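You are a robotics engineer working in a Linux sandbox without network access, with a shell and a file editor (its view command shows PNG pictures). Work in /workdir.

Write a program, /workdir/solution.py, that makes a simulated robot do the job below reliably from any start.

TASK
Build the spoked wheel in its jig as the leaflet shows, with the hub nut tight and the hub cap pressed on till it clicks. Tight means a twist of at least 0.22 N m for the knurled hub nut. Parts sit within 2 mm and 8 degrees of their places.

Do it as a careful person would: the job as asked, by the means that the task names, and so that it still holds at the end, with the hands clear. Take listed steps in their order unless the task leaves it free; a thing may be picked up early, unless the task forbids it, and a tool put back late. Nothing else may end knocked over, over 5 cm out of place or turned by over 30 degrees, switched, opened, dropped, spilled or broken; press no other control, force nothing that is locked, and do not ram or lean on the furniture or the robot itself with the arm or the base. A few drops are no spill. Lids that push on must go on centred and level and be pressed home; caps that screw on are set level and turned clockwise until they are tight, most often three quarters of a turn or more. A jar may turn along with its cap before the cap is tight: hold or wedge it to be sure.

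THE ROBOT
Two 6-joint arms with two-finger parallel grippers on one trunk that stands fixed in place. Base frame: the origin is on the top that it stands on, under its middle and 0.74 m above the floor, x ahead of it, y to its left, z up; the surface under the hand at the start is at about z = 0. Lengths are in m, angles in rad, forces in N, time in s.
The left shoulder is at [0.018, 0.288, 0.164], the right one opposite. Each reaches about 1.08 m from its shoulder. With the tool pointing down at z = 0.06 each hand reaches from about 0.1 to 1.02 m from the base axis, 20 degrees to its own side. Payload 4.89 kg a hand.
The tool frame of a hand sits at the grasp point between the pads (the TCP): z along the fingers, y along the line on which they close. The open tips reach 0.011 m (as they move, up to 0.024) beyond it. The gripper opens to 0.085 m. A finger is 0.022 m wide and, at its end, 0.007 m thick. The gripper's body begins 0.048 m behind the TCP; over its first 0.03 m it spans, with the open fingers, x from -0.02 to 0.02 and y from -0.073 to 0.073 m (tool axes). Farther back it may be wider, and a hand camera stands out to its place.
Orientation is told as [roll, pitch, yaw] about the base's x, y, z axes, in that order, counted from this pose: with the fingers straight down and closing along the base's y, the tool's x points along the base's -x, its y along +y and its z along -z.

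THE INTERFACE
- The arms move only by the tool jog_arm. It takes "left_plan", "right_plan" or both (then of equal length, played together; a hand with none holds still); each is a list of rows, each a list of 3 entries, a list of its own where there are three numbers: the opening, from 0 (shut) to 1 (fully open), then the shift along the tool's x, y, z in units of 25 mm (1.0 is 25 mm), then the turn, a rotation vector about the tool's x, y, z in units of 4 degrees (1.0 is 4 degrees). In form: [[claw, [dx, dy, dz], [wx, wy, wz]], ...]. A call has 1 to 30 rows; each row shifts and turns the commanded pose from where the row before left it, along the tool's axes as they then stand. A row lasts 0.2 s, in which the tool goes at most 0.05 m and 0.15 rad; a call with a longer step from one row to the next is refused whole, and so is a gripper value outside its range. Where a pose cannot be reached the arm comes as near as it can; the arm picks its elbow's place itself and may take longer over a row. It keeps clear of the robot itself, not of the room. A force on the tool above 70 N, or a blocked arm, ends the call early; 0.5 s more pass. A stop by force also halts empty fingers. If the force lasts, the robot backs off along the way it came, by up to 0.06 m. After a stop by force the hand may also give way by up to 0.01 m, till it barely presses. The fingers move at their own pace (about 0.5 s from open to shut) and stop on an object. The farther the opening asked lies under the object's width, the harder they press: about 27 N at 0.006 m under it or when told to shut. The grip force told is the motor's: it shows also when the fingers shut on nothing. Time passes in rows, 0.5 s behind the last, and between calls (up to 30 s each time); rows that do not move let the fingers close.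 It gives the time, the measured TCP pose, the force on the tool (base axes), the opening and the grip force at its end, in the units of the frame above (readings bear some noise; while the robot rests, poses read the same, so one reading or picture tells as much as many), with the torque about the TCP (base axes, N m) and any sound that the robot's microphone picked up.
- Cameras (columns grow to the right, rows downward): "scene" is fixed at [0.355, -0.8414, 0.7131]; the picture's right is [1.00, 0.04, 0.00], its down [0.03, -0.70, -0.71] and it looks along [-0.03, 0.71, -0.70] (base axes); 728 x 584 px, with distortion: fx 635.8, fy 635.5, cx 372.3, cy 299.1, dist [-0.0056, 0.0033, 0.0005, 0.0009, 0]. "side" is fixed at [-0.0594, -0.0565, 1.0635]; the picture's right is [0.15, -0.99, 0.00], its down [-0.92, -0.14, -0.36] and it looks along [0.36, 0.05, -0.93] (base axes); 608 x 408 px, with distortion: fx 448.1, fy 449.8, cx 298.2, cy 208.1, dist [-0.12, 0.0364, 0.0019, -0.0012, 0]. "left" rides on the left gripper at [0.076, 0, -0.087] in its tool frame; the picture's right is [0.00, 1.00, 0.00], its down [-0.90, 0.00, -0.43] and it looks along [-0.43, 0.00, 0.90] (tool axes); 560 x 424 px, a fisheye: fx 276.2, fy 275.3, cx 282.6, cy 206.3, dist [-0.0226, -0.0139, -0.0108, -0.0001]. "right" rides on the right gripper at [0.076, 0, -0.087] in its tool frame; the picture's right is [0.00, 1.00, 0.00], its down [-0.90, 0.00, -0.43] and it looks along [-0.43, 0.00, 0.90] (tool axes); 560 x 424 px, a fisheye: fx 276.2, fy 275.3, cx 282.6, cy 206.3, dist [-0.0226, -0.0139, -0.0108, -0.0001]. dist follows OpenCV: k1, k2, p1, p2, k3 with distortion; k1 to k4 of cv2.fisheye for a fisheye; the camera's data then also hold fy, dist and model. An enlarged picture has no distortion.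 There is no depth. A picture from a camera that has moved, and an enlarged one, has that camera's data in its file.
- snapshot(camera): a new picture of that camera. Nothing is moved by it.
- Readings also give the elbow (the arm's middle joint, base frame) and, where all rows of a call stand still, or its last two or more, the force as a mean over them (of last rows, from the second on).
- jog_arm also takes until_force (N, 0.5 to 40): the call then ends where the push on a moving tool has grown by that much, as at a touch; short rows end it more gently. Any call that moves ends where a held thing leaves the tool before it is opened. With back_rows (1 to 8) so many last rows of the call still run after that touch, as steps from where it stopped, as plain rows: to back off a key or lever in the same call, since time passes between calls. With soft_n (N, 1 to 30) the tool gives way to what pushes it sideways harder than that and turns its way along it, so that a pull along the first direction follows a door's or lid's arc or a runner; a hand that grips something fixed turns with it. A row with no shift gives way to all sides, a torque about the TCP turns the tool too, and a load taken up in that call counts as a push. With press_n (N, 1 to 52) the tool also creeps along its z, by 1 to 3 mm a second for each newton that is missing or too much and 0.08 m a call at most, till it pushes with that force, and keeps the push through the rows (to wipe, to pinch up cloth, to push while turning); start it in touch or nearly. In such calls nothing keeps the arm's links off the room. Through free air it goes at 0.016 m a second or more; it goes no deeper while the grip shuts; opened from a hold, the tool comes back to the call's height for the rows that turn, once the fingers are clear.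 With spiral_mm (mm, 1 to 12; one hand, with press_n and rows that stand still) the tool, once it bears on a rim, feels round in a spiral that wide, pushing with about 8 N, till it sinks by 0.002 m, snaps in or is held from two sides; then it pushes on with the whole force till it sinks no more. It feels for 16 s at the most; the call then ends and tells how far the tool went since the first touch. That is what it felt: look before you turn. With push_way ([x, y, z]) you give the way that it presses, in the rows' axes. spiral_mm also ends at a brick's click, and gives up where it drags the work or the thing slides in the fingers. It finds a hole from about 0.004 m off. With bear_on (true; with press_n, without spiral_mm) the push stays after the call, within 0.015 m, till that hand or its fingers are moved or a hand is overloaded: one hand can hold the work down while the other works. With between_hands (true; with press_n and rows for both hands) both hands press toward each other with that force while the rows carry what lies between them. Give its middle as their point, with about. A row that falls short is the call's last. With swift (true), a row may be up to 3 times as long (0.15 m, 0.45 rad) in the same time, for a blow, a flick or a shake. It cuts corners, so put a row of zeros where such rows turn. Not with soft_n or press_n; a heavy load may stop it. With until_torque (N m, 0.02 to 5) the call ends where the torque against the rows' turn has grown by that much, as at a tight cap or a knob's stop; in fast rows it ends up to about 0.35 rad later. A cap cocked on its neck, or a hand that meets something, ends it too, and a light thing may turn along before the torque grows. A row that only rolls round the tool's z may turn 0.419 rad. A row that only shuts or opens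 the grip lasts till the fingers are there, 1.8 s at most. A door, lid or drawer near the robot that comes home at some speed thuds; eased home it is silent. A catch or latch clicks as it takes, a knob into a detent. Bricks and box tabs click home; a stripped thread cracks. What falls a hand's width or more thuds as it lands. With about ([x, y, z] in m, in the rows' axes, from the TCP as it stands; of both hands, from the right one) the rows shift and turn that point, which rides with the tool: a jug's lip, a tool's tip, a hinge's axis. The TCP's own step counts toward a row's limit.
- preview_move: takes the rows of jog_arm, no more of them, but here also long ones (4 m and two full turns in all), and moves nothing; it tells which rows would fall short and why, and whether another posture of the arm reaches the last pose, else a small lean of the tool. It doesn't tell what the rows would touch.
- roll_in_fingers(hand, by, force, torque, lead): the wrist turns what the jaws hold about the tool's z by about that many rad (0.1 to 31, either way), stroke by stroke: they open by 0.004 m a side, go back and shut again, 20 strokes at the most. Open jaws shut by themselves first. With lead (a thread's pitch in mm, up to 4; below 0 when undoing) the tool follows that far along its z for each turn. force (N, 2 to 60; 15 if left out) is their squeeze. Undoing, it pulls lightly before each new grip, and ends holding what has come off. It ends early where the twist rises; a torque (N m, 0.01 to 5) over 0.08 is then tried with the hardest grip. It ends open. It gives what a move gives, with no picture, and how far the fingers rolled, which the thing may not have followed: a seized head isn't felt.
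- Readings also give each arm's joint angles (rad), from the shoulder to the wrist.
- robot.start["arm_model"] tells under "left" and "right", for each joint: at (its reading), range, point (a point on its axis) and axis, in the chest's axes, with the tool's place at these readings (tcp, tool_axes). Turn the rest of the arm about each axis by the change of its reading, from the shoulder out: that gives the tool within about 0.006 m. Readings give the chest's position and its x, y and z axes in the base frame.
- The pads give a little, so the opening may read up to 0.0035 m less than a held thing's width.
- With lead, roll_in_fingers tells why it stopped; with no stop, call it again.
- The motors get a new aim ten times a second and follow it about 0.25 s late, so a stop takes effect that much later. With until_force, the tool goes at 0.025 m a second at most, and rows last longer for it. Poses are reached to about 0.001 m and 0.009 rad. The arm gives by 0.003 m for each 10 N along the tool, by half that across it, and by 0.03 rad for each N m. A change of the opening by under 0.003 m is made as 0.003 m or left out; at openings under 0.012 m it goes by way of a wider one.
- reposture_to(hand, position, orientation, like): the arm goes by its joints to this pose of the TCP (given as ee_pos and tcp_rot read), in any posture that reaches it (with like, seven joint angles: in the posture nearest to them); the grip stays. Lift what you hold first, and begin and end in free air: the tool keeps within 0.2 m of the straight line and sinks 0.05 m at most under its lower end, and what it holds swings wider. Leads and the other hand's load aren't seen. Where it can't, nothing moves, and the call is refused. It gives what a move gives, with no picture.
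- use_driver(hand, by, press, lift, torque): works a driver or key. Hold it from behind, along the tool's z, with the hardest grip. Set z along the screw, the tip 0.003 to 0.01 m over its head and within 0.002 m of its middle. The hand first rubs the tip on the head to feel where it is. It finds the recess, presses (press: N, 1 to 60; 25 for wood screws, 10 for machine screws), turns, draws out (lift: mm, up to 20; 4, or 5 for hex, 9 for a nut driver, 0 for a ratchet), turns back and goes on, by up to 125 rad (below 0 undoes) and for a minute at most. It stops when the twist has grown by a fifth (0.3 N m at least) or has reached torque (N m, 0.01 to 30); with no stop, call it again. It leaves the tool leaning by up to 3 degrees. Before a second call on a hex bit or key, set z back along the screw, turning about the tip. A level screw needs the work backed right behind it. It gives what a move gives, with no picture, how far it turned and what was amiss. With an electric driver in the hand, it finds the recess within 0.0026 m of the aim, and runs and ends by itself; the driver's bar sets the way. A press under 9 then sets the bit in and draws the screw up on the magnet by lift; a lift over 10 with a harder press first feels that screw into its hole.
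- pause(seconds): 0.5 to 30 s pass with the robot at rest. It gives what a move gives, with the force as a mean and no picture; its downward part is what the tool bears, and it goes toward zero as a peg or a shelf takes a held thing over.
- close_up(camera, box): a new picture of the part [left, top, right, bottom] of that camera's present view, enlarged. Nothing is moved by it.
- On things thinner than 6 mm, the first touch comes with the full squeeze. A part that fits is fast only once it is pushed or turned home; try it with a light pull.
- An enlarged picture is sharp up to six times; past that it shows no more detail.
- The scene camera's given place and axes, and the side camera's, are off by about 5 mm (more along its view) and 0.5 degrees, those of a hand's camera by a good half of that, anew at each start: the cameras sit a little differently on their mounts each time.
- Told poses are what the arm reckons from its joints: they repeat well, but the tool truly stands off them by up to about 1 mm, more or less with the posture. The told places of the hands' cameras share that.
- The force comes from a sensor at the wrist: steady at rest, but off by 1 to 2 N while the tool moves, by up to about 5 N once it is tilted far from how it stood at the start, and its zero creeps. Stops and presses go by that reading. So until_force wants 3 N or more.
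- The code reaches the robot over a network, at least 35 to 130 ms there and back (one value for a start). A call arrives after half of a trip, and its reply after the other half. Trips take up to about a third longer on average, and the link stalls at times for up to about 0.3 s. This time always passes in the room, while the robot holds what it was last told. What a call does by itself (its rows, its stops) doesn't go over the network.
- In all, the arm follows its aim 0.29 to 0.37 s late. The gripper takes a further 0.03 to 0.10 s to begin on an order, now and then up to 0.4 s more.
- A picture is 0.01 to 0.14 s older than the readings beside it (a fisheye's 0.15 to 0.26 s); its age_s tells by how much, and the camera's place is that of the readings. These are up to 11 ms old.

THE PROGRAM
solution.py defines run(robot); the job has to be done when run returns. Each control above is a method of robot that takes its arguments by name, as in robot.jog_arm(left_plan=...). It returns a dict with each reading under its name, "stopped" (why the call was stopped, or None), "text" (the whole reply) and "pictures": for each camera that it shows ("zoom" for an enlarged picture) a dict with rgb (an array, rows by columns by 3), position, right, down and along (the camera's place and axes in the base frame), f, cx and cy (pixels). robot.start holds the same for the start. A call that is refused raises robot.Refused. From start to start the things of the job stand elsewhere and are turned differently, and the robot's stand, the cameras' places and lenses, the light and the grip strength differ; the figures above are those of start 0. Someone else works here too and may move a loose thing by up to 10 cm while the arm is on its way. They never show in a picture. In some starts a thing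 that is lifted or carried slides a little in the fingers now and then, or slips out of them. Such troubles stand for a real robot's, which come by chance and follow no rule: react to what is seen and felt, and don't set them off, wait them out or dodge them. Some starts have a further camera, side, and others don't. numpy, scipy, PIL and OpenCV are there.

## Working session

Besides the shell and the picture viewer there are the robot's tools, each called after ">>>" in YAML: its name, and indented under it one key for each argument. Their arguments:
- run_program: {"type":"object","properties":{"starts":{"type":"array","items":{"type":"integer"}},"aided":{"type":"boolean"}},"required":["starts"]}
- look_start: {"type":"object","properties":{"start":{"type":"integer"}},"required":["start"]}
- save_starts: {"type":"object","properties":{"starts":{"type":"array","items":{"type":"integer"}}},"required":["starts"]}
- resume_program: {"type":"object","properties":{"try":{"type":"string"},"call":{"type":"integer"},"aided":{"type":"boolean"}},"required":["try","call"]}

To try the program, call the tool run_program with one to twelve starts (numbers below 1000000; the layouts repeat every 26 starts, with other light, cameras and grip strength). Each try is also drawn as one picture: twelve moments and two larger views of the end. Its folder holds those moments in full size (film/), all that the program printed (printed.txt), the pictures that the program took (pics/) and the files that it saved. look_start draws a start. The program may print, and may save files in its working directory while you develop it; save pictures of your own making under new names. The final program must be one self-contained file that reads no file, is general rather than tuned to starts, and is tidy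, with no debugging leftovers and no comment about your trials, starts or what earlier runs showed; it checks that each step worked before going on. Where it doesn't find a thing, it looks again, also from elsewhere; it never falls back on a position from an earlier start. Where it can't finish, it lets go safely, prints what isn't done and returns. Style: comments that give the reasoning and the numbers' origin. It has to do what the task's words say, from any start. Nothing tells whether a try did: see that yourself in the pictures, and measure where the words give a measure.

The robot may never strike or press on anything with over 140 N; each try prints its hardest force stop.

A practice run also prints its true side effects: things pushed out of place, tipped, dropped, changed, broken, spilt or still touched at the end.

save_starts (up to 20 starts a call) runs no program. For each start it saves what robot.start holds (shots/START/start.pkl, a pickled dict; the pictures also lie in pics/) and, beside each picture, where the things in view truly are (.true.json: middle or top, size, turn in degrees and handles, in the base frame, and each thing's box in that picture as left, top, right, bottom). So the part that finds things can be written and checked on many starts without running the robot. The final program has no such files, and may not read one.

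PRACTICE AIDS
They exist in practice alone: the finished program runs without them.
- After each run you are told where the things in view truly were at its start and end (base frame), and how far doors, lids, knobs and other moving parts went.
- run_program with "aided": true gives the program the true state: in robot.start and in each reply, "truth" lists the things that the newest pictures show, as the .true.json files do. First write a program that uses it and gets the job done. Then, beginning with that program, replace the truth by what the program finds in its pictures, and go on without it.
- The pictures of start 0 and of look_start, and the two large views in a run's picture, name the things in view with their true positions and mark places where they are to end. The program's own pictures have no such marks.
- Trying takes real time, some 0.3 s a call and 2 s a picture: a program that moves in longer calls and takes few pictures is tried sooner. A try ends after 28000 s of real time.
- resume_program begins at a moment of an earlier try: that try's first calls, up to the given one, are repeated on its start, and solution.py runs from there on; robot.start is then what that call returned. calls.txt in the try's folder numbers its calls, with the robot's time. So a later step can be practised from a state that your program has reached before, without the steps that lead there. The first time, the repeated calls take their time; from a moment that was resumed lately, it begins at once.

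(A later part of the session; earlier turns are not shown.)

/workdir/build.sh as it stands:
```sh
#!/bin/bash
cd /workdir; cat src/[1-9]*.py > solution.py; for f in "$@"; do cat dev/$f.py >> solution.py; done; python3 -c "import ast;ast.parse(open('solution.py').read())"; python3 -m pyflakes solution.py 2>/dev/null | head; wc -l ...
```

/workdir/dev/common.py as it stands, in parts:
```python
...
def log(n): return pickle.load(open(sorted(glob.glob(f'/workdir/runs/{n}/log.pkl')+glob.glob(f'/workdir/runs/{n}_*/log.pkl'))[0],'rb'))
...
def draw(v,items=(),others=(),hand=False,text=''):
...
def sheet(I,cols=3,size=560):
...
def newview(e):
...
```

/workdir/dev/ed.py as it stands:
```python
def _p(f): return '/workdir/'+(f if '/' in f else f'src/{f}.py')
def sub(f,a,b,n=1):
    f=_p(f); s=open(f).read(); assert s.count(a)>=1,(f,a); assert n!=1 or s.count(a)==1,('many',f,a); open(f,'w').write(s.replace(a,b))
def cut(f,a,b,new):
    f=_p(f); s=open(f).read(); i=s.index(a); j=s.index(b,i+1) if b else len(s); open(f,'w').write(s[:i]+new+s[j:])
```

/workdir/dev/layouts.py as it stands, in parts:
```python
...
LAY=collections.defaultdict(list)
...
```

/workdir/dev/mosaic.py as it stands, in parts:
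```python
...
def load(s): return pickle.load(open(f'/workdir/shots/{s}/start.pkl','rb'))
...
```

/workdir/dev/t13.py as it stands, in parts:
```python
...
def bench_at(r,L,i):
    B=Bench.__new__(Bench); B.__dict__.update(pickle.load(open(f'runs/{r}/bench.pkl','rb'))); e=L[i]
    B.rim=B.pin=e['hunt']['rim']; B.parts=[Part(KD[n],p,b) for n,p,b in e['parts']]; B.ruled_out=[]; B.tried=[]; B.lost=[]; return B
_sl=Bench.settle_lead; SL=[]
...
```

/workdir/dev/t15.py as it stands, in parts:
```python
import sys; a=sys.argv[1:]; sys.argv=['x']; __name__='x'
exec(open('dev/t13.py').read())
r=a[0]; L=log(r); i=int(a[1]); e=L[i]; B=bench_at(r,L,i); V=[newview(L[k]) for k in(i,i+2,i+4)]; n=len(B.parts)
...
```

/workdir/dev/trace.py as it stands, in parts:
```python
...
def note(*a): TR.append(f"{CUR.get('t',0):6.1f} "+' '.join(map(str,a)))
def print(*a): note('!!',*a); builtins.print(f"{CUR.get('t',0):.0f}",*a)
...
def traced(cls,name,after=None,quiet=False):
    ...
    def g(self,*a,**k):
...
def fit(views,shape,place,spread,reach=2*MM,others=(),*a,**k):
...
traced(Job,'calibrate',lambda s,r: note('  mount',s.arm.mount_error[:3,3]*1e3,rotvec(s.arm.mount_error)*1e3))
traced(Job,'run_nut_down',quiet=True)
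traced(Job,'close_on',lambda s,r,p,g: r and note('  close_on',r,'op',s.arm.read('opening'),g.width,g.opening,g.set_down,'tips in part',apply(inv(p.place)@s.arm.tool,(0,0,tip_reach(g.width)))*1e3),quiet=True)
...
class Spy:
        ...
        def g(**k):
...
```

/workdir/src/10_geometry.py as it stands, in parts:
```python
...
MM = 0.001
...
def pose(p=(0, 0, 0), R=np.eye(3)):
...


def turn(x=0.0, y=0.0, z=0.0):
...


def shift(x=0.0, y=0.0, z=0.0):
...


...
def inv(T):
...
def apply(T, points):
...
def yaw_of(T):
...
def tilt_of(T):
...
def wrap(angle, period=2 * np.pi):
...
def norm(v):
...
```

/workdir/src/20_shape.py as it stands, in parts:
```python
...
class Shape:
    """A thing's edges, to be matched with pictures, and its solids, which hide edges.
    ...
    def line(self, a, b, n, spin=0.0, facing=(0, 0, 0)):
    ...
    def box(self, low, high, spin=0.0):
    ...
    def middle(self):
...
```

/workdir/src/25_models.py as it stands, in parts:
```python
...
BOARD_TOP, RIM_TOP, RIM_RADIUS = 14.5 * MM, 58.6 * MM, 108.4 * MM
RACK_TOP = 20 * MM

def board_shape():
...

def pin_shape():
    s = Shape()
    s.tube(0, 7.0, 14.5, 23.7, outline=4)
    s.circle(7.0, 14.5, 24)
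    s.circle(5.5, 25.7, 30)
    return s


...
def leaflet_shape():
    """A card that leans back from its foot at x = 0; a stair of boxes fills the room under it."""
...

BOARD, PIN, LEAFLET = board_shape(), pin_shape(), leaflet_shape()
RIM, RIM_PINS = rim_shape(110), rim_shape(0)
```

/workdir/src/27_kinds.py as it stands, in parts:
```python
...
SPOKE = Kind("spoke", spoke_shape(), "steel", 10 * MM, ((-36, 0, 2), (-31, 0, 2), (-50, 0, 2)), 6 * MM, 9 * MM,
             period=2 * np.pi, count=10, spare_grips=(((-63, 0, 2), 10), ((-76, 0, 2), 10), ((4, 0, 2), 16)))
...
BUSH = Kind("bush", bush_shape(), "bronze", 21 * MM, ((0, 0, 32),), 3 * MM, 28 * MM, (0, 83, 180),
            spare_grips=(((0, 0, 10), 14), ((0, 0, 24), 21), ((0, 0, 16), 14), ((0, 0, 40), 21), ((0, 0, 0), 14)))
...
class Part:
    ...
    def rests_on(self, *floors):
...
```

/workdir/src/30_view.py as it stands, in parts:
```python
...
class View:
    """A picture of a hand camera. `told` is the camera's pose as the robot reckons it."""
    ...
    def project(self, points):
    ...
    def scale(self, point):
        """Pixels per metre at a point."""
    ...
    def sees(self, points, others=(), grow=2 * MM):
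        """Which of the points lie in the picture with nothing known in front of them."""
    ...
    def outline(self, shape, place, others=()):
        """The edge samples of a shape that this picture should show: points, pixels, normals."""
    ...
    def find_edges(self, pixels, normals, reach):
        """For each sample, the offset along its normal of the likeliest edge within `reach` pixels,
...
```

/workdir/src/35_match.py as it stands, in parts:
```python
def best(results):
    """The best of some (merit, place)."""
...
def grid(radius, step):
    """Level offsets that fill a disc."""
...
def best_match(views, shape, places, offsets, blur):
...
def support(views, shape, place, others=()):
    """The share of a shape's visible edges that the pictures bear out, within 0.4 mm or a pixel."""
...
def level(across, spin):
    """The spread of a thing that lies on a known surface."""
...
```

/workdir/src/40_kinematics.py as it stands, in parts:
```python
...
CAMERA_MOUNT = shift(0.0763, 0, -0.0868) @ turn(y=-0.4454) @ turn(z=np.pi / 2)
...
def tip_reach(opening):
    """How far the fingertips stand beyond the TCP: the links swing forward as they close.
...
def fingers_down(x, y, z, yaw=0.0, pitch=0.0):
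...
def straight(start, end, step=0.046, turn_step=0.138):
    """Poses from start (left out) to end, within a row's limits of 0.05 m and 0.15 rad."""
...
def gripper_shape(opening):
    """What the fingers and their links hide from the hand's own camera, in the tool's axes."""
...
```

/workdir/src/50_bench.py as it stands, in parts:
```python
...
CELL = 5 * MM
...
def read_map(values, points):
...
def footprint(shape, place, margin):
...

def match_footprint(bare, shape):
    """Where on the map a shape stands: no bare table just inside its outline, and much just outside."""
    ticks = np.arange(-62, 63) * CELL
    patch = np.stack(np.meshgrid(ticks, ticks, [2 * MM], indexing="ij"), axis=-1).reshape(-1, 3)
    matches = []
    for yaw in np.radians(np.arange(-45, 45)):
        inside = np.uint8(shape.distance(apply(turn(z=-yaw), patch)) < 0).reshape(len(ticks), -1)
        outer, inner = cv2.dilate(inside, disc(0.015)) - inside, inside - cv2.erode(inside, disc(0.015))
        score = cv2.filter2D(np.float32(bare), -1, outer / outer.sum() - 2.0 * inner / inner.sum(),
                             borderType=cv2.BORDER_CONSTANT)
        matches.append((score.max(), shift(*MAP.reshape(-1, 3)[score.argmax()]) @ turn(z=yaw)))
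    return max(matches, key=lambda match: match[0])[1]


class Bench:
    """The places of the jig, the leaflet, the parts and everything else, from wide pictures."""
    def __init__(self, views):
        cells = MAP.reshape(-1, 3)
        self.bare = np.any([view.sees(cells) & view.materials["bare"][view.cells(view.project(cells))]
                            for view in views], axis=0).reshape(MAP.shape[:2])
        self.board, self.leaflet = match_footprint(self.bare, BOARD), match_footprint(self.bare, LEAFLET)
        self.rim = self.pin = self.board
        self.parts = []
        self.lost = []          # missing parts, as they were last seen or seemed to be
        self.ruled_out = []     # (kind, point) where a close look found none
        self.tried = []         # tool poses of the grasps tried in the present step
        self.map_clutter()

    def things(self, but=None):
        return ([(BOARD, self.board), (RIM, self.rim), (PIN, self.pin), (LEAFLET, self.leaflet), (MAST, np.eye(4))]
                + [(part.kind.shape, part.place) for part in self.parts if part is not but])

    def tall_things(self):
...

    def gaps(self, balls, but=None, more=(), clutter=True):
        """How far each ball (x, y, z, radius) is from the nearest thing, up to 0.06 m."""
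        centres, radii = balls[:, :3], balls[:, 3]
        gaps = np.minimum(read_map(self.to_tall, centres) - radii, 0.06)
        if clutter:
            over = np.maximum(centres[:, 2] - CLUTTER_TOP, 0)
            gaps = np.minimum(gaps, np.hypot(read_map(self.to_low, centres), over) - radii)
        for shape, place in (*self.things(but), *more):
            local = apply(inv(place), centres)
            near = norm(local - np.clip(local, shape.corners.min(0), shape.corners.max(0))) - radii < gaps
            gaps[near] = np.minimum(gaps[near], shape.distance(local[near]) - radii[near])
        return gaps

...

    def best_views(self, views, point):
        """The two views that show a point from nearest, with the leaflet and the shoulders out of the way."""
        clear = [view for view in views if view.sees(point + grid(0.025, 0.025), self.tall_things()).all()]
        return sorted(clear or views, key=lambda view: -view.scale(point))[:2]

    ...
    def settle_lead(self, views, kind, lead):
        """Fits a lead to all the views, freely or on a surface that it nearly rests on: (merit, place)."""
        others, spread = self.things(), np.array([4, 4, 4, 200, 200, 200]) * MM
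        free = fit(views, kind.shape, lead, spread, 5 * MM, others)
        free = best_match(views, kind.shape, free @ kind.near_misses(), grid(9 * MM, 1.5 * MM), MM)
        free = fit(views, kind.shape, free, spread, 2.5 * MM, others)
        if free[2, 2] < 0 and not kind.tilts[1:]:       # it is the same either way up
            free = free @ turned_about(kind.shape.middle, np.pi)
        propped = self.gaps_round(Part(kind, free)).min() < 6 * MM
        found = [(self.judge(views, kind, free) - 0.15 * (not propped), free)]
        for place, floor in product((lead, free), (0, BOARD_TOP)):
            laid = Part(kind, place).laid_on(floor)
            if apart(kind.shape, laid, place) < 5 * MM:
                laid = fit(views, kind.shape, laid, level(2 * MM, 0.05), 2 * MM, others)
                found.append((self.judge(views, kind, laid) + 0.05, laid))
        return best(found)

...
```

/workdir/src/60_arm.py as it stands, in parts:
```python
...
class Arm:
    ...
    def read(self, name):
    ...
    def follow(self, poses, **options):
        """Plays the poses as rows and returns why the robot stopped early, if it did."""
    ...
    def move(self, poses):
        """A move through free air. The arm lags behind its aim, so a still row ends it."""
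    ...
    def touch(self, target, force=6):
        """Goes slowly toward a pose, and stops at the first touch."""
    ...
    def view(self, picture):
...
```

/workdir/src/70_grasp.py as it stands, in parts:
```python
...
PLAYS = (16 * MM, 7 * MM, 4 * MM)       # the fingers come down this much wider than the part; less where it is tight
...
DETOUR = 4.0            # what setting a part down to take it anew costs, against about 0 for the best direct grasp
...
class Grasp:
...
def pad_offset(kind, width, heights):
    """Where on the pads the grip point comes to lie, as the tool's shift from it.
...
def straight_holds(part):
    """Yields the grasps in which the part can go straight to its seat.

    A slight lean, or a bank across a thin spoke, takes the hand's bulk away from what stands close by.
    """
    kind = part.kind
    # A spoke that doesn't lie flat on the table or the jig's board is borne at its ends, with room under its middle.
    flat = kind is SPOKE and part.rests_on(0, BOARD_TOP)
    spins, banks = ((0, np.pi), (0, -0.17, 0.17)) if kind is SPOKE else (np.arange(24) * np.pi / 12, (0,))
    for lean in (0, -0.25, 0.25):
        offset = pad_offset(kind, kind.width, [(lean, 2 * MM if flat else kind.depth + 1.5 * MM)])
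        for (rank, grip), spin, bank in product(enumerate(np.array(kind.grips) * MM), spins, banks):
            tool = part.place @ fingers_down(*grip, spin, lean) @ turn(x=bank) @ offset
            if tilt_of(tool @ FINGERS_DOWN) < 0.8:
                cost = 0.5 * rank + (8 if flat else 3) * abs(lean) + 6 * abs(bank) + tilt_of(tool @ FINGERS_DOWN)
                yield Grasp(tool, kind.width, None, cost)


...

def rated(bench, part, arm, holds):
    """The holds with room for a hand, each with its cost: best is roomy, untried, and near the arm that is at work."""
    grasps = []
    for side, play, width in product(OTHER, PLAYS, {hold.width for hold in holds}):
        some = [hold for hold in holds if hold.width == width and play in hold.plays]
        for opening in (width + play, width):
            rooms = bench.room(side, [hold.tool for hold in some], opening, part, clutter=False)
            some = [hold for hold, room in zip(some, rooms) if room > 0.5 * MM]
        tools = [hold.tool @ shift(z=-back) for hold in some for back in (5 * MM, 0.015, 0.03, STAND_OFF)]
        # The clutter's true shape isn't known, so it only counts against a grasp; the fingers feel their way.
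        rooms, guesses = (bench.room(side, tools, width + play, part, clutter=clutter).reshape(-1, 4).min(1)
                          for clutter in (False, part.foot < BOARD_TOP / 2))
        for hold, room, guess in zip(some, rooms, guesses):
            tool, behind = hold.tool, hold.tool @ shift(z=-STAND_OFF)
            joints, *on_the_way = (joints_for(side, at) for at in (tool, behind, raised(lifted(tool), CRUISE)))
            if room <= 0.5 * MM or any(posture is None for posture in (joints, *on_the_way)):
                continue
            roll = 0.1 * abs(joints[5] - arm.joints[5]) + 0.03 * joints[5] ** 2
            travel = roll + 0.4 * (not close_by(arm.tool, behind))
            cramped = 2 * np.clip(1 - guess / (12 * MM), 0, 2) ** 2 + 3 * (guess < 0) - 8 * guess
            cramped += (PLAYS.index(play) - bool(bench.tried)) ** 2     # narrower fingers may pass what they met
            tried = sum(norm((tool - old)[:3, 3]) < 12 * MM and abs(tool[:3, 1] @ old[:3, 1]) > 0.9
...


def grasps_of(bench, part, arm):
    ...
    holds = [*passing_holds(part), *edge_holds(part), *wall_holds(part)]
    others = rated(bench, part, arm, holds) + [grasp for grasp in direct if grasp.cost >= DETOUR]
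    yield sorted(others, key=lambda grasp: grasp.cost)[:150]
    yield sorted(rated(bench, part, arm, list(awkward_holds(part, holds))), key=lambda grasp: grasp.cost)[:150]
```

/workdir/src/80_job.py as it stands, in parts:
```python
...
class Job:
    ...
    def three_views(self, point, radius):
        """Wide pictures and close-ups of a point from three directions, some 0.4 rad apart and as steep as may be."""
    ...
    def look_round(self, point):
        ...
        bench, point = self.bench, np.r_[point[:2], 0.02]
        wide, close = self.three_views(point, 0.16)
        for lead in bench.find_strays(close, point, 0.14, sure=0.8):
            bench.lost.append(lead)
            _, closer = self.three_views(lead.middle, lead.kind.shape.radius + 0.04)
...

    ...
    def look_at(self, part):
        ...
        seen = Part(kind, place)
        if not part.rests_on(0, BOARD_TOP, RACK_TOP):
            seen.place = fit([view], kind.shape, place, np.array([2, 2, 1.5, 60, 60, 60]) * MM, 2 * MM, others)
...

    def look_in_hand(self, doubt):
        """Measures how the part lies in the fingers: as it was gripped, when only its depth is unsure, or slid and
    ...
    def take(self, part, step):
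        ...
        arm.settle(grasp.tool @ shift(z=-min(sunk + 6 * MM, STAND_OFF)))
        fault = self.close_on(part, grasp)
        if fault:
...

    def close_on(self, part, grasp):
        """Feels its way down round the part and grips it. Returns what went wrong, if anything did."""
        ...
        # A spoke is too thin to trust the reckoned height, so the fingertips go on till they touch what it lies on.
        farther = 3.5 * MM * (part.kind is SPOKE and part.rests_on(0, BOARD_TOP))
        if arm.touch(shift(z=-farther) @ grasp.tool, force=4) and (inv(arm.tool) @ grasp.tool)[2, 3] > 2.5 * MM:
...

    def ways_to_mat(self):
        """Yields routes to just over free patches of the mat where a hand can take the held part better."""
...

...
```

View /workdir/view/s.jpg

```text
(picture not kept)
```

```bash
cd /workdir && cat > dev/m_rack.py <<'EOF'
exec(open('dev/common.py').read())
def rack(W,L,H,a0,a1,b0,b1,l,T):
    s=Shape(); s.box((-W,-L,0),(W,L,H))
    for sd in(-1,1):
        s.line((sd*W,-L,H),(sd*W,L,H),30); s.line((-W,sd*L,H),(W,sd*L,H),24)
    for x0,x1 in((a0,a1),(b0,b1)):
        s.box((x0,-l,H),(x1,l,T))
        for x in(x0,x1): s.line((x,-l,T),(x,l,T),30)
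        for y in(-l,l): s.line((x0,y,T),(x1,y,T),5)
    return s
for r,idx,c,yaw in(('033_start1044',(25,27,29,31,33,35,37,63,95),(.305,.235),15),('029_start1',(39,41,43,45,47,49,51),(.23,.247),4)):
    Lg=log(r); V=[newview(Lg[i]) for i in idx]; P=shift(*c)@turn(z=np.radians(yaw)); q=np.array([45,100,8,-33,-25,25,33,100,20.])
    O=[(SPOKE.shape,p) for n,p,b in Lg[idx[3]]['parts'] if n=='spoke']
    for far in(8,6,4,3,2,1.5,1,1):
        A=[];b=[]
        for v in V:
            S=rack(*q); pts,px,n=v.outline(S,P,O); k=cKDTree(S.edges[:,0]).query(pts)[1]; sc=v.scale(P[:3,3]); off,st=v.find_edges(px,n,max(far*MM*sc,1.5)); J=[]
            for j in range(12):
                d=np.eye(12)[j]*.01; J.append(((v.project(apply(shift(d[9]*MM,d[10]*MM)@P@turn(z=d[11]*.01),rack(*(q+d[:9])).edges[k,0]))-px)*n).sum(1)/.01)
            w=(st>0)/(1+(off/(far*MM*sc/2))**2)*1e3/sc; A.append(np.array(J).T*w[:,None]); b.append(off*w)
        d=np.linalg.lstsq(np.r_[np.concatenate(A),np.eye(12)*.5],np.r_[np.concatenate(b),np.zeros(12)],rcond=None)[0]; q+=d[:9]; P=shift(d[9]*MM,d[10]*MM)@P@turn(z=d[11]*.01)
    print(q,P[:3,3],np.degrees(yaw_of(P)),support(V,rack(*q),P,O))
    if r.startswith('033'): sheet([draw(v,[(rack(*q),P)],O) for v in(V[0],V[3])],2,520)
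EOF
python3 dev/m_rack.py
```

```text
[ 42.64   98.307   6.581 -34.13  -25.998  26.053  37.304  95.912  19.153] [0.304 0.235 0.   ] 14.356297306963372 0.6627450980392157
[ 42.65   95.191   6.944 -34.215 -26.055  26.036  31.228  97.966  19.486] [0.229 0.246 0.   ] 4.136883230256575 0.7179846046186145
```

View /workdir/view/s.jpg

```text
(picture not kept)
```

```bash
cd /workdir && sed -i 's/\[45,100,8,-33,-25,25,33,100,20.\]/[42.5,95,8,-34,-26,26,34,95,20.]/; s/for far in(8,6,4,3,2,1.5,1,1)/for far in(2,1.5,1,1,1)/' dev/m_rack.py && python3 dev/m_rack.py
cat > /tmp/e31.py <<'EOF'
exec(open('dev/ed.py').read())
sub('25_models','RACK_TOP = 20 * MM','RACK_BASE, RACK_TOP = 8 * MM, 20 * MM\nFLOORS = (0, RACK_BASE, BOARD_TOP)      # the surfaces that a spoke can lie on with its whole face')
sub('25_models','def pin_shape():','''def rack_shape():
    """A plate with two rails; the spokes lie across them, along x."""
    s = Shape()
    for x0, x1, top in ((-42.5, 42.5, 8), (-34, -26, 20), (26, 34, 20)):
        s.box((x0, -95, 0), (x1, 95, top))
        for x, y in ((x0, -95), (x1, 95)):
            s.line((x, -95, top), (x, 95, top), 20)
            s.line((x0, y, top), (x1, y, top), int((x1 - x0) / 2))
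    return s


def pin_shape():''')
sub('25_models','BOARD, PIN, LEAFLET = board_shape(), pin_shape(), leaflet_shape()','BOARD, RACK, PIN, LEAFLET = board_shape(), rack_shape(), pin_shape(), leaflet_shape()')
sub('50_bench','def match_footprint(bare, shape):','def match_footprint(bare, shape, degrees=45):')
sub('50_bench','np.arange(-45, 45)','np.arange(-degrees, degrees)')
sub('50_bench','''        self.parts = []
''','''        self.racks = {}         # the places of those that have been measured from close by
        self.rack_sites, rest = [], self.bare | footprint(BOARD, self.board, CELL) | footprint(LEAFLET, self.leaflet, 0)
        for _ in range(2):
            self.rack_sites.append(match_footprint(rest, RACK, 90))
            rest |= footprint(RACK, self.rack_sites[-1], CELL)
        self.parts = []
''')
sub('50_bench','''                + [(part.kind.shape, part.place) for part in self.parts if part is not but])
''','''                + [(RACK, place) for place in self.racks.values()]
                + [(part.kind.shape, part.place) for part in self.parts if part is not but])
''')
sub('50_bench','    def gaps(self, balls','''    def measure_racks(self, views):
        """A part may have fallen onto a rack or beside it, and then the fingers have to keep off the rack's edges."""
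        parts = [(part.kind.shape, part.place) for part in self.parts]
        for k, site in enumerate(self.rack_sites):
            ends = apply(site, [(0, -0.1, 0), (0, 0.1, 0)])
            if np.all([view.sees(ends) for view in views], axis=0).any():
                turned = [site @ turn(z=a) for a in np.linspace(-0.12, 0.12, 13)]
                place = best_match(views, RACK, turned, grid(20 * MM, 1.5 * MM), 1.5 * MM)
                place = fit(views, RACK, place, level(2 * MM, 0.02), 2 * MM, parts)
                if support(views, RACK, place, parts) > 0.45:
                    self.racks[k] = place

    def gaps(self, balls''')
sub('80_job','''        wide, close = self.three_views(point, 0.16)
''','''        wide, close = self.three_views(point, 0.16)
        bench.measure_racks(close)
''')
sub('50_bench','product((lead, free), (0, BOARD_TOP))','product((lead, free), FLOORS)')
sub('70_grasp','''    # A spoke that doesn't lie flat on the table or the jig's board is borne at its ends, with room under its middle.
    flat = kind is SPOKE and part.rests_on(0, BOARD_TOP)''','''    # A spoke that doesn't lie flat on a surface is borne at its ends, with room under its middle.
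    flat = kind is SPOKE and part.rests_on(*FLOORS)''')
sub('80_job','part.kind is SPOKE and part.rests_on(0, BOARD_TOP))','part.kind is SPOKE and part.rests_on(*FLOORS))')
sub('80_job','if not part.rests_on(0, BOARD_TOP, RACK_TOP):','if not part.rests_on(*FLOORS, RACK_TOP):')
EOF
python3 /tmp/e31.py
cat > dev/t24.py <<'EOF'
# rack sites vs truth, and rack fits in hunts
exec(open('dev/common.py').read())
exec(open('dev/layouts.py').read().split("if __name__")[0])
cv2.setNumThreads(1)
_s=support; SS=[]
def support(*a): r=_s(*a); SS.append(round(r,2)); return r
for r in sys.argv[1:]:
    n=int(r.split('start')[1])%26; L=log(r)
    try: V=[newview({**e,'mount':np.eye(4)}) for e in L[:5]]
    except Exception: continue
    t=time.time(); B=Bench(V); t=time.time()-t; S=[x for x in LAY[n] if x['name'].endswith('spoke')]; T=[]
    for sg in(1,-1):
        c=np.array([x['centre'][:2] for x in S if x['centre'][1]*sg>0]); d=np.linalg.svd(c-c.mean(0))[2][1]; T.append((c.mean(0),np.arctan2(d[1],d[0])))
    def err(P): c,y=min(T,key=lambda x:norm(x[0]-P[:2,3])); return f'{norm(c-P[:2,3])*1e3:.0f}/{np.degrees(wrap(y-yaw_of(P),np.pi)):.0f}'
    out=[]
    for i in [i for i,e in enumerate(L) if 'hunt' in e][:6]:
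        B.racks={}; SS.clear(); B.parts=[Part(KD[n],p,b) for n,p,b in L[i]['parts']]; B.measure_racks([newview(L[k]) for k in(i,i+2,i+4)])
        if SS: out.append(f"{[float(s) for s in SS]}{','.join(err(P) for P in B.racks.values())}")
    print(r,f'{t:.0f}s',[err(P) for P in B.rack_sites],*out,flush=True)
EOF
R=$(ls -r runs | grep '^0[12][0-9]_\|^033' | while read r; do [ -f runs/$r/log.pkl ] && echo $r; done | awk -F'start' '!s[$2%26]++'); echo $R | wc -w; echo $R | xargs -n 13 -P 2 python3 dev/t24.py 2>&1 | cut -c1-170
```

```text
[ 42.562  94.936   6.308 -34.21  -26.125  25.87   36.761  95.254  19.36 ] [0.304 0.235 0.   ] 14.400884052903608 0.756316218418908
[ 42.658  95.108   7.176 -34.195 -26.028  26.045  34.885  95.154  19.556] [0.229 0.246 0.   ] 4.123977480040348 0.7221448467966574
26
025_start23 7s ['6/-1', '7/1'] [0.73]1/0 [0.72]1/-0 [0.72]1/0 [0.73]1/-0
033_start1044 7s ['10/0', '5/-1'] [0.76]1/-0 [0.73]1/-0 [0.72]1/-0 [0.72]1/-0 [0.72]1/-0 [0.72]1/-0
025_start21 7s ['0/-0', '5/0']
029_start3 7s ['5/-0', '5/-1'] [0.82]0/-0
025_start14 7s ['2/1', '4/0'] [0.74]0/0 [0.83, 0.8]0/-0,1/0
029_start16 6s ['6/-0', '2/-1'] [0.73]1/-1 [0.79]2/-1
025_start12 7s ['4/0', '7/-0']
029_start15 7s ['2/1', '4/-0'] [0.73]2/-0 [0.86, 0.74]2/-0,1/0
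024_start5 6s ['5/0', '4/1']
029_start1 6s ['4/-1', '6/1'] [0.72]1/-0 [0.7]1/-0 [0.72]1/-0 [0.73]1/-0 [0.72]0/-0 [0.72]1/-0
024_start13 7s ['8/-0', '8/0']
024_start11 6s ['4/1', '3/0']
028_start48 7s ['7/-1', '3/-0'] [0.63, 0.78]4/0,2/0 [0.79]0/0 [0.67]1/0 [0.7]1/0 [0.75]0/0 [0.82]0/0
021_start8 7s ['4/-1', '2/1']
028_start20 7s ['3/-0', '1/-0'] [0.83, 0.76]1/-0,1/-0 [0.7]1/-0 [0.61]4/-0 [0.76]1/-1 [0.81]1/-0 [0.76]1/-1
021_start24 7s ['8/1', '9/-1']
021_start17 7s ['5/0', '7/1']
028_start19 7s ['1/1', '1/1'] [0.62]1/1 [0.64]1/0 [0.74]1/-0 [0.73]1/-0
021_start10 7s ['7/-1', '6/-1']
028_start18 7s ['2/1', '3/-0'] [0.67]0/-0 [0.68]0/-0 [0.7]0/-0 [0.69]1/-0 [0.68]1/-0 [0.65]1/-0
021_start0 7s ['4/-0', '9/-2']
020_start6 6s ['4/-0', '3/-0']
027_start2 7s ['1/0', '6/1'] [0.8, 0.86]1/0,1/-0 [0.81, 0.81]1/-0,1/-0 [0.76]8/0 [0.82]1/0 [0.82, 0.71]1/0,8/-0 [0.78]0/-0
026_start25 6s ['1/-0', '1/-2'] [0.75]0/0
025_start9 6s ['5/1', '5/1']
025_start7 6s ['3/0', '5/3']
```

```bash
cd /workdir && cat > /tmp/e32.py <<'EOF'
exec(open('dev/ed.py').read())
sub('50_bench','''                place = fit(views, RACK, place, level(2 * MM, 0.02), 2 * MM, parts)
                if support(views, RACK, place, parts) > 0.45:
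''','''                # Its long edges lie 8 mm apart, so one is easily taken for the next.
                places = [fit(views, RACK, place @ shift(*way), level(2 * MM, 0.02), 2 * MM, parts)
                          for way in grid(8.5 * MM, 4 * MM)]
                score, place = best((support(views, RACK, place, parts), place) for place in places)
                if score > 0.5:
''')
sub('70_grasp','def rated(','''def pressing_holds(part):
    """Yields poses with the fingertips on top of a lying spoke, to draw it away from what it lies against."""
    if part.kind is SPOKE and tilt_of(part.place) < 0.3:
        for x, y, spin in product((-36, -52, -20), (-5.5, 5.5), (0, np.pi)):
            tool = part.place @ fingers_down(x * MM, y * MM, 5 * MM, spin) @ shift(z=-tip_reach(0))
            yield Grasp(tool, 0.0, (0, 0), DETOUR + abs(x + 36) / 16, PLAYS[2:])


def rated(''')
sub('70_grasp','''    others = rated(bench, part, arm, holds) + [grasp for grasp in direct if grasp.cost >= DETOUR]
''','''    others = rated(bench, part, arm, [*holds, *pressing_holds(part)])
    others += [grasp for grasp in direct if grasp.cost >= DETOUR]
''')
sub('50_bench','    def best_views(','''    def way_into_open(self, part):
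        """The level shift that takes a lying part farthest from what stands round it."""
        core, shifts = apply(part.place, part.kind.shape.core), grid(48 * MM, 3 * MM)
        points = (core + shifts[:, None]).reshape(-1, 3)
        gaps = self.gaps(np.c_[points, 0 * points[:, 0]], part, clutter=False).reshape(len(shifts), -1).min(1)
        blocked = cKDTree(shifts[(gaps < 0) | (norm(shifts) > 45 * MM)])

        def openness(way):
            clutter = np.minimum(read_map(self.to_low, core + way), 0.02).mean() * (part.foot < RACK_BASE / 2)
            return blocked.query(np.outer((0.25, 0.5, 1, 1), way))[0].mean() + 0.3 * clutter

        return max(shifts[(norm(shifts) > 8 * MM) & (norm(shifts) < 25 * MM)], key=openness)

    def best_views(''')
sub('80_job','fault = self.close_on(part, grasp)','fault = self.close_on(part, grasp) if grasp.width else self.drag(part, grasp)')
sub('80_job','    def ways_to_mat(','''    def drag(self, part, grasp):
        """Draws a part into the open under a fingertip, whose rubber holds it better than the surface does."""
        arm = self.arm
        if not arm.touch(shift(z=-6 * MM) @ grasp.tool, force=4) or arm.tool[2, 3] > grasp.tool[2, 3] + 1.5 * MM:
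            return "could not be reached with a fingertip"
        arm.follow([arm.tool] * 3 + straight(arm.tool, shift(*self.bench.way_into_open(part)) @ arm.tool, 3 * MM),
                   press_n=5)
        arm.move([shift(z=10 * MM) @ arm.tool])
        return "had to be drawn into the open first"

    def ways_to_mat(''')
sub('dev/trace.py',"traced(Job,'run_nut_down',quiet=True)","traced(Job,'run_nut_down',quiet=True); traced(Job,'drag',lambda s,r,p,g: note('  drag',r,(s.arm.tool-g.tool)[:3,3]*1e3))")
sub('dev/t13.py',"B.tried=[]; B.lost=[]; return B","B.tried=[]; B.lost=[]; B.racks={}; B.rack_sites=SITES.get(r) or SITES.setdefault(r,Bench([newview(x) for x in L[:5]]).rack_sites); B.measure_racks([newview(L[k]) for k in(i,i+2,i+4)]); return B")
sub('dev/t13.py',"I=[]","I=[]; SITES={}")
EOF
python3 /tmp/e32.py; ./build.sh trace; (python3 dev/t24.py 027_start2 028_start48 028_start20 | cut -c1-170 > /tmp/a.txt & for a in "033_start1044 25" "029_start1 39"; do timeout 280 python3 dev/t15.py $a 2>&1 | cut -c1-420; done; wait; cat /tmp/a.txt)
```

```text
2350 solution.py
spoke [0.319 0.125 0.002] 8.537736462515939e-07 [(1.03, 0), (1.03, 0), (1.03, 0), (1.03, 0), (0.71, 18)]
52 5.5 [('left', 9.4, 0.0, 0, 4, 5.8, [-36.0, -5.0, 5.0]), ('right', 9.4, 0.0, 0, 4, 5.8, [-36.0, -5.0, 5.0]), ('left', 9.8, 0.0, 0, 4, 5.9, [-20.0, -5.0, 5.0]), ('left', 9.8, 0.0, 0, 4, 5.8, [-36.0, -5.0, 5.0])]
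spoke [0.248 0.21  0.021] 3.342909240540938 [(0.99, 3), (0.99, 3), (0.99, 2), (0.47, 20), (0.33, 71)]
310 13.9 [('left', 3.4, None, 10, 26, 3.0, [-56.0, -0.0, -1.0]), ('right', 3.4, None, 10, 26, 3.0, [-56.0, -0.0, -1.0]), ('left', 3.5, None, 10, 17, 3.2, [-50.0, -0.0, -4.0]), ('left', 3.5, None, 10, 26, 3.0, [-56.0, -0.0, -1.0])]
027_start2 6s ['1/0', '6/1'] [0.37, 0.6, 0.79, 0.55, 0.71, 0.62, 0.8, 0.58, 0.52, 0.38, 0.58, 0.43, 0.55, 0.42, 0.43, 0.62, 0.42, 0.71, 0.63, 0.86, 0.61, 0.59, 0.18, 0.37
028_start48 6s ['7/-1', '3/-0'] [0.26, 0.68, 0.81, 0.67, 0.55, 0.56, 0.63, 0.55, 0.58, 0.32, 0.44, 0.36, 0.3, 0.61, 0.61, 0.62, 0.36, 0.68, 0.79, 0.78, 0.5, 0.52, 0.4, 0.
028_start20 6s ['3/-0', '1/-0'] [0.47, 0.32, 0.43, 0.33, 0.76, 0.69, 0.83, 0.71, 0.64, 0.11, 0.24, 0.15, 0.17, 0.35, 0.09, 0.2, 0.04, 0.68, 0.62, 0.76, 0.61, 0.58, 0.49, 
```

```bash
cd /workdir && sed -i 's/{\[float(s) for s in SS\]}/{max(SS)}:/' dev/t24.py && python3 dev/t24.py 027_start2 028_start48 028_start20 | cut -c1-170; cat runs/032_start1044/pics/451_zoom.json | tr -d ' \n' | cut -c1-400; echo; cat > dev/t25.py <<'EOF'
exec(open('dev/common.py').read())
import json
L=log('033_start1044'); M={e['hand']:(e['mount'],e['white']) for e in L}
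def pv(k,op=.021,side='right'):
    f=f'runs/032_start1044/pics/{k}_zoom'; p=json.load(open(f+'.json')); p['rgb']=cv2.imread(f+'.png')[:,:,::-1]
    C=pose(p['position'],Rotation.from_matrix(np.c_[p['right'],p['down'],p['along']]).as_matrix()); T=C@inv(CAMERA_MOUNT)
    return View(p,C,*M[side],[(gripper_shape(op),T)]),T
_s=support; SS=[]
def support(*a): r=_s(*a); SS.append(round(float(r),2)); return r
I=[]
for side in M:
  for k,doubt in((451,0),(478,1),(497,0),(524,1),(541,0)):
    v,T=pv(k,side=side); h=inv(fingers_down(0,0,.032)@pad_offset(BUSH,.021,[(0,.0045)]))
    class A: hold=h; part=Part(BUSH,T@h); close_up=staticmethod(lambda *a: v)
    J=Job.__new__(Job); J.arm=A; SS.clear(); J.look_in_hand(doubt)
    print(side,k,'foot',(A.hold-h)[:3,3]*1e3,'top',(apply(A.hold,(0,0,.036))-apply(h,(0,0,.036)))*1e3,SS)
    if side=='right': I.append(draw(v,[(BUSH.shape,T@h,(0,255,0)),(BUSH.shape,T@A.hold)],text=str(k))[130:470,130:430])
sheet(I,5,300)
EOF
python3 dev/t25.py; sed -n '425,470p' runs/032_start1044/calls.txt | tr '\n' ';' | sed 's/ s jog_arm//g' | cut -c1-700
```

```text
027_start2 5s ['1/0', '6/1'] 0.86:1/0,1/-0 0.81:1/-0,1/-0 0.76:8/0 0.82:1/0 0.82:1/0,1/-0 0.78:0/-0
028_start48 5s ['7/-1', '3/-0'] 0.81:0/0,1/0 0.79:0/0 0.67:1/0 0.7:1/0 0.8:0/0 0.85:0/0
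028_start20 5s ['3/-0', '1/-0'] 0.83:1/-0,1/-0 0.7:1/-0 0.81:1/-0 0.76:1/-1 0.81:1/-0 0.76:1/-1
{"position":[0.2654,-0.0345,0.2295],"right":[0.0015,1.0,-0.0003],"down":[0.9027,-0.0012,0.4304],"along":[0.4304,-0.0009,-0.9027],"f":1092.5,"cx":284.5,"cy":174.4,"age_s":0.155}

right 451 foot [ 2.266 -0.154  2.369] top [ 2.402 -0.158  2.369] [0.97, 0.43]
right 478 foot [12.57  -0.066 -7.892] top [-2.846  0.094 -4.423] [0.63, 0.27]
right 497 foot [ 3.003 -0.519  2.239] top [ 2.776 -0.145  2.242] [0.95, 0.5]
right 524 foot [  5.833   0.043 -12.884] top [ -1.429  -0.145 -12.143] [0.97, 0.41]
right 541 foot [3.101 0.104 2.733] top [ 3.227 -0.172  2.734] [0.97, 0.38]
left 451 foot [-0.209  0.341 -0.648] top [-0.231  0.348 -0.648] [0.93, 0.95]
left 478 foot [ 8.063  0.329 -8.723] top [-6.861  0.345 -5.483] [0.59, 0.44]
left 497 foot [-0.076  0.359 -0.41 ] top [-0.085  0.366 -0.41 ] [0.96, 0.91]
left 524 foot [  1.24    0.349 -13.944] top [ -5.53    0.361 -13.302] [0.96, 0.36]
left 541 foot [0.039 0.325 0.531] top [0.048 0.331 0.531] [0.9, 0.9]
425 748.8;426 750.1;427 751.3;428 752.6;429 764.9;430 776.4;431 777.4;432 777.5 s preview_move;433 778.8;434 778.8 s close_up;435 779.1 s close_up;436 780.1 s preview_move;437 782.9;438 784.8;439 786.2;440 787.7;441 788.4 s preview_move;442 790.7;443 790.7 s close_up;444 792.0 s preview_move;445 793.2;446 794.2;447 795.3;448 797.2;449 798.8;450 800.3;451 800.3 s preview_move;452 803.2;453 803.2 s close_up;454 803.5 s close_up;455 804.9;456 806.4;457 807.6;458 808.7;459 810.0;460 811.2;461 812.4;462 813.8;463 815.0;464 816.2;465 817.4;466 818.6;467 819.9;468 821.1;469 822.4;470 823.6;
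```

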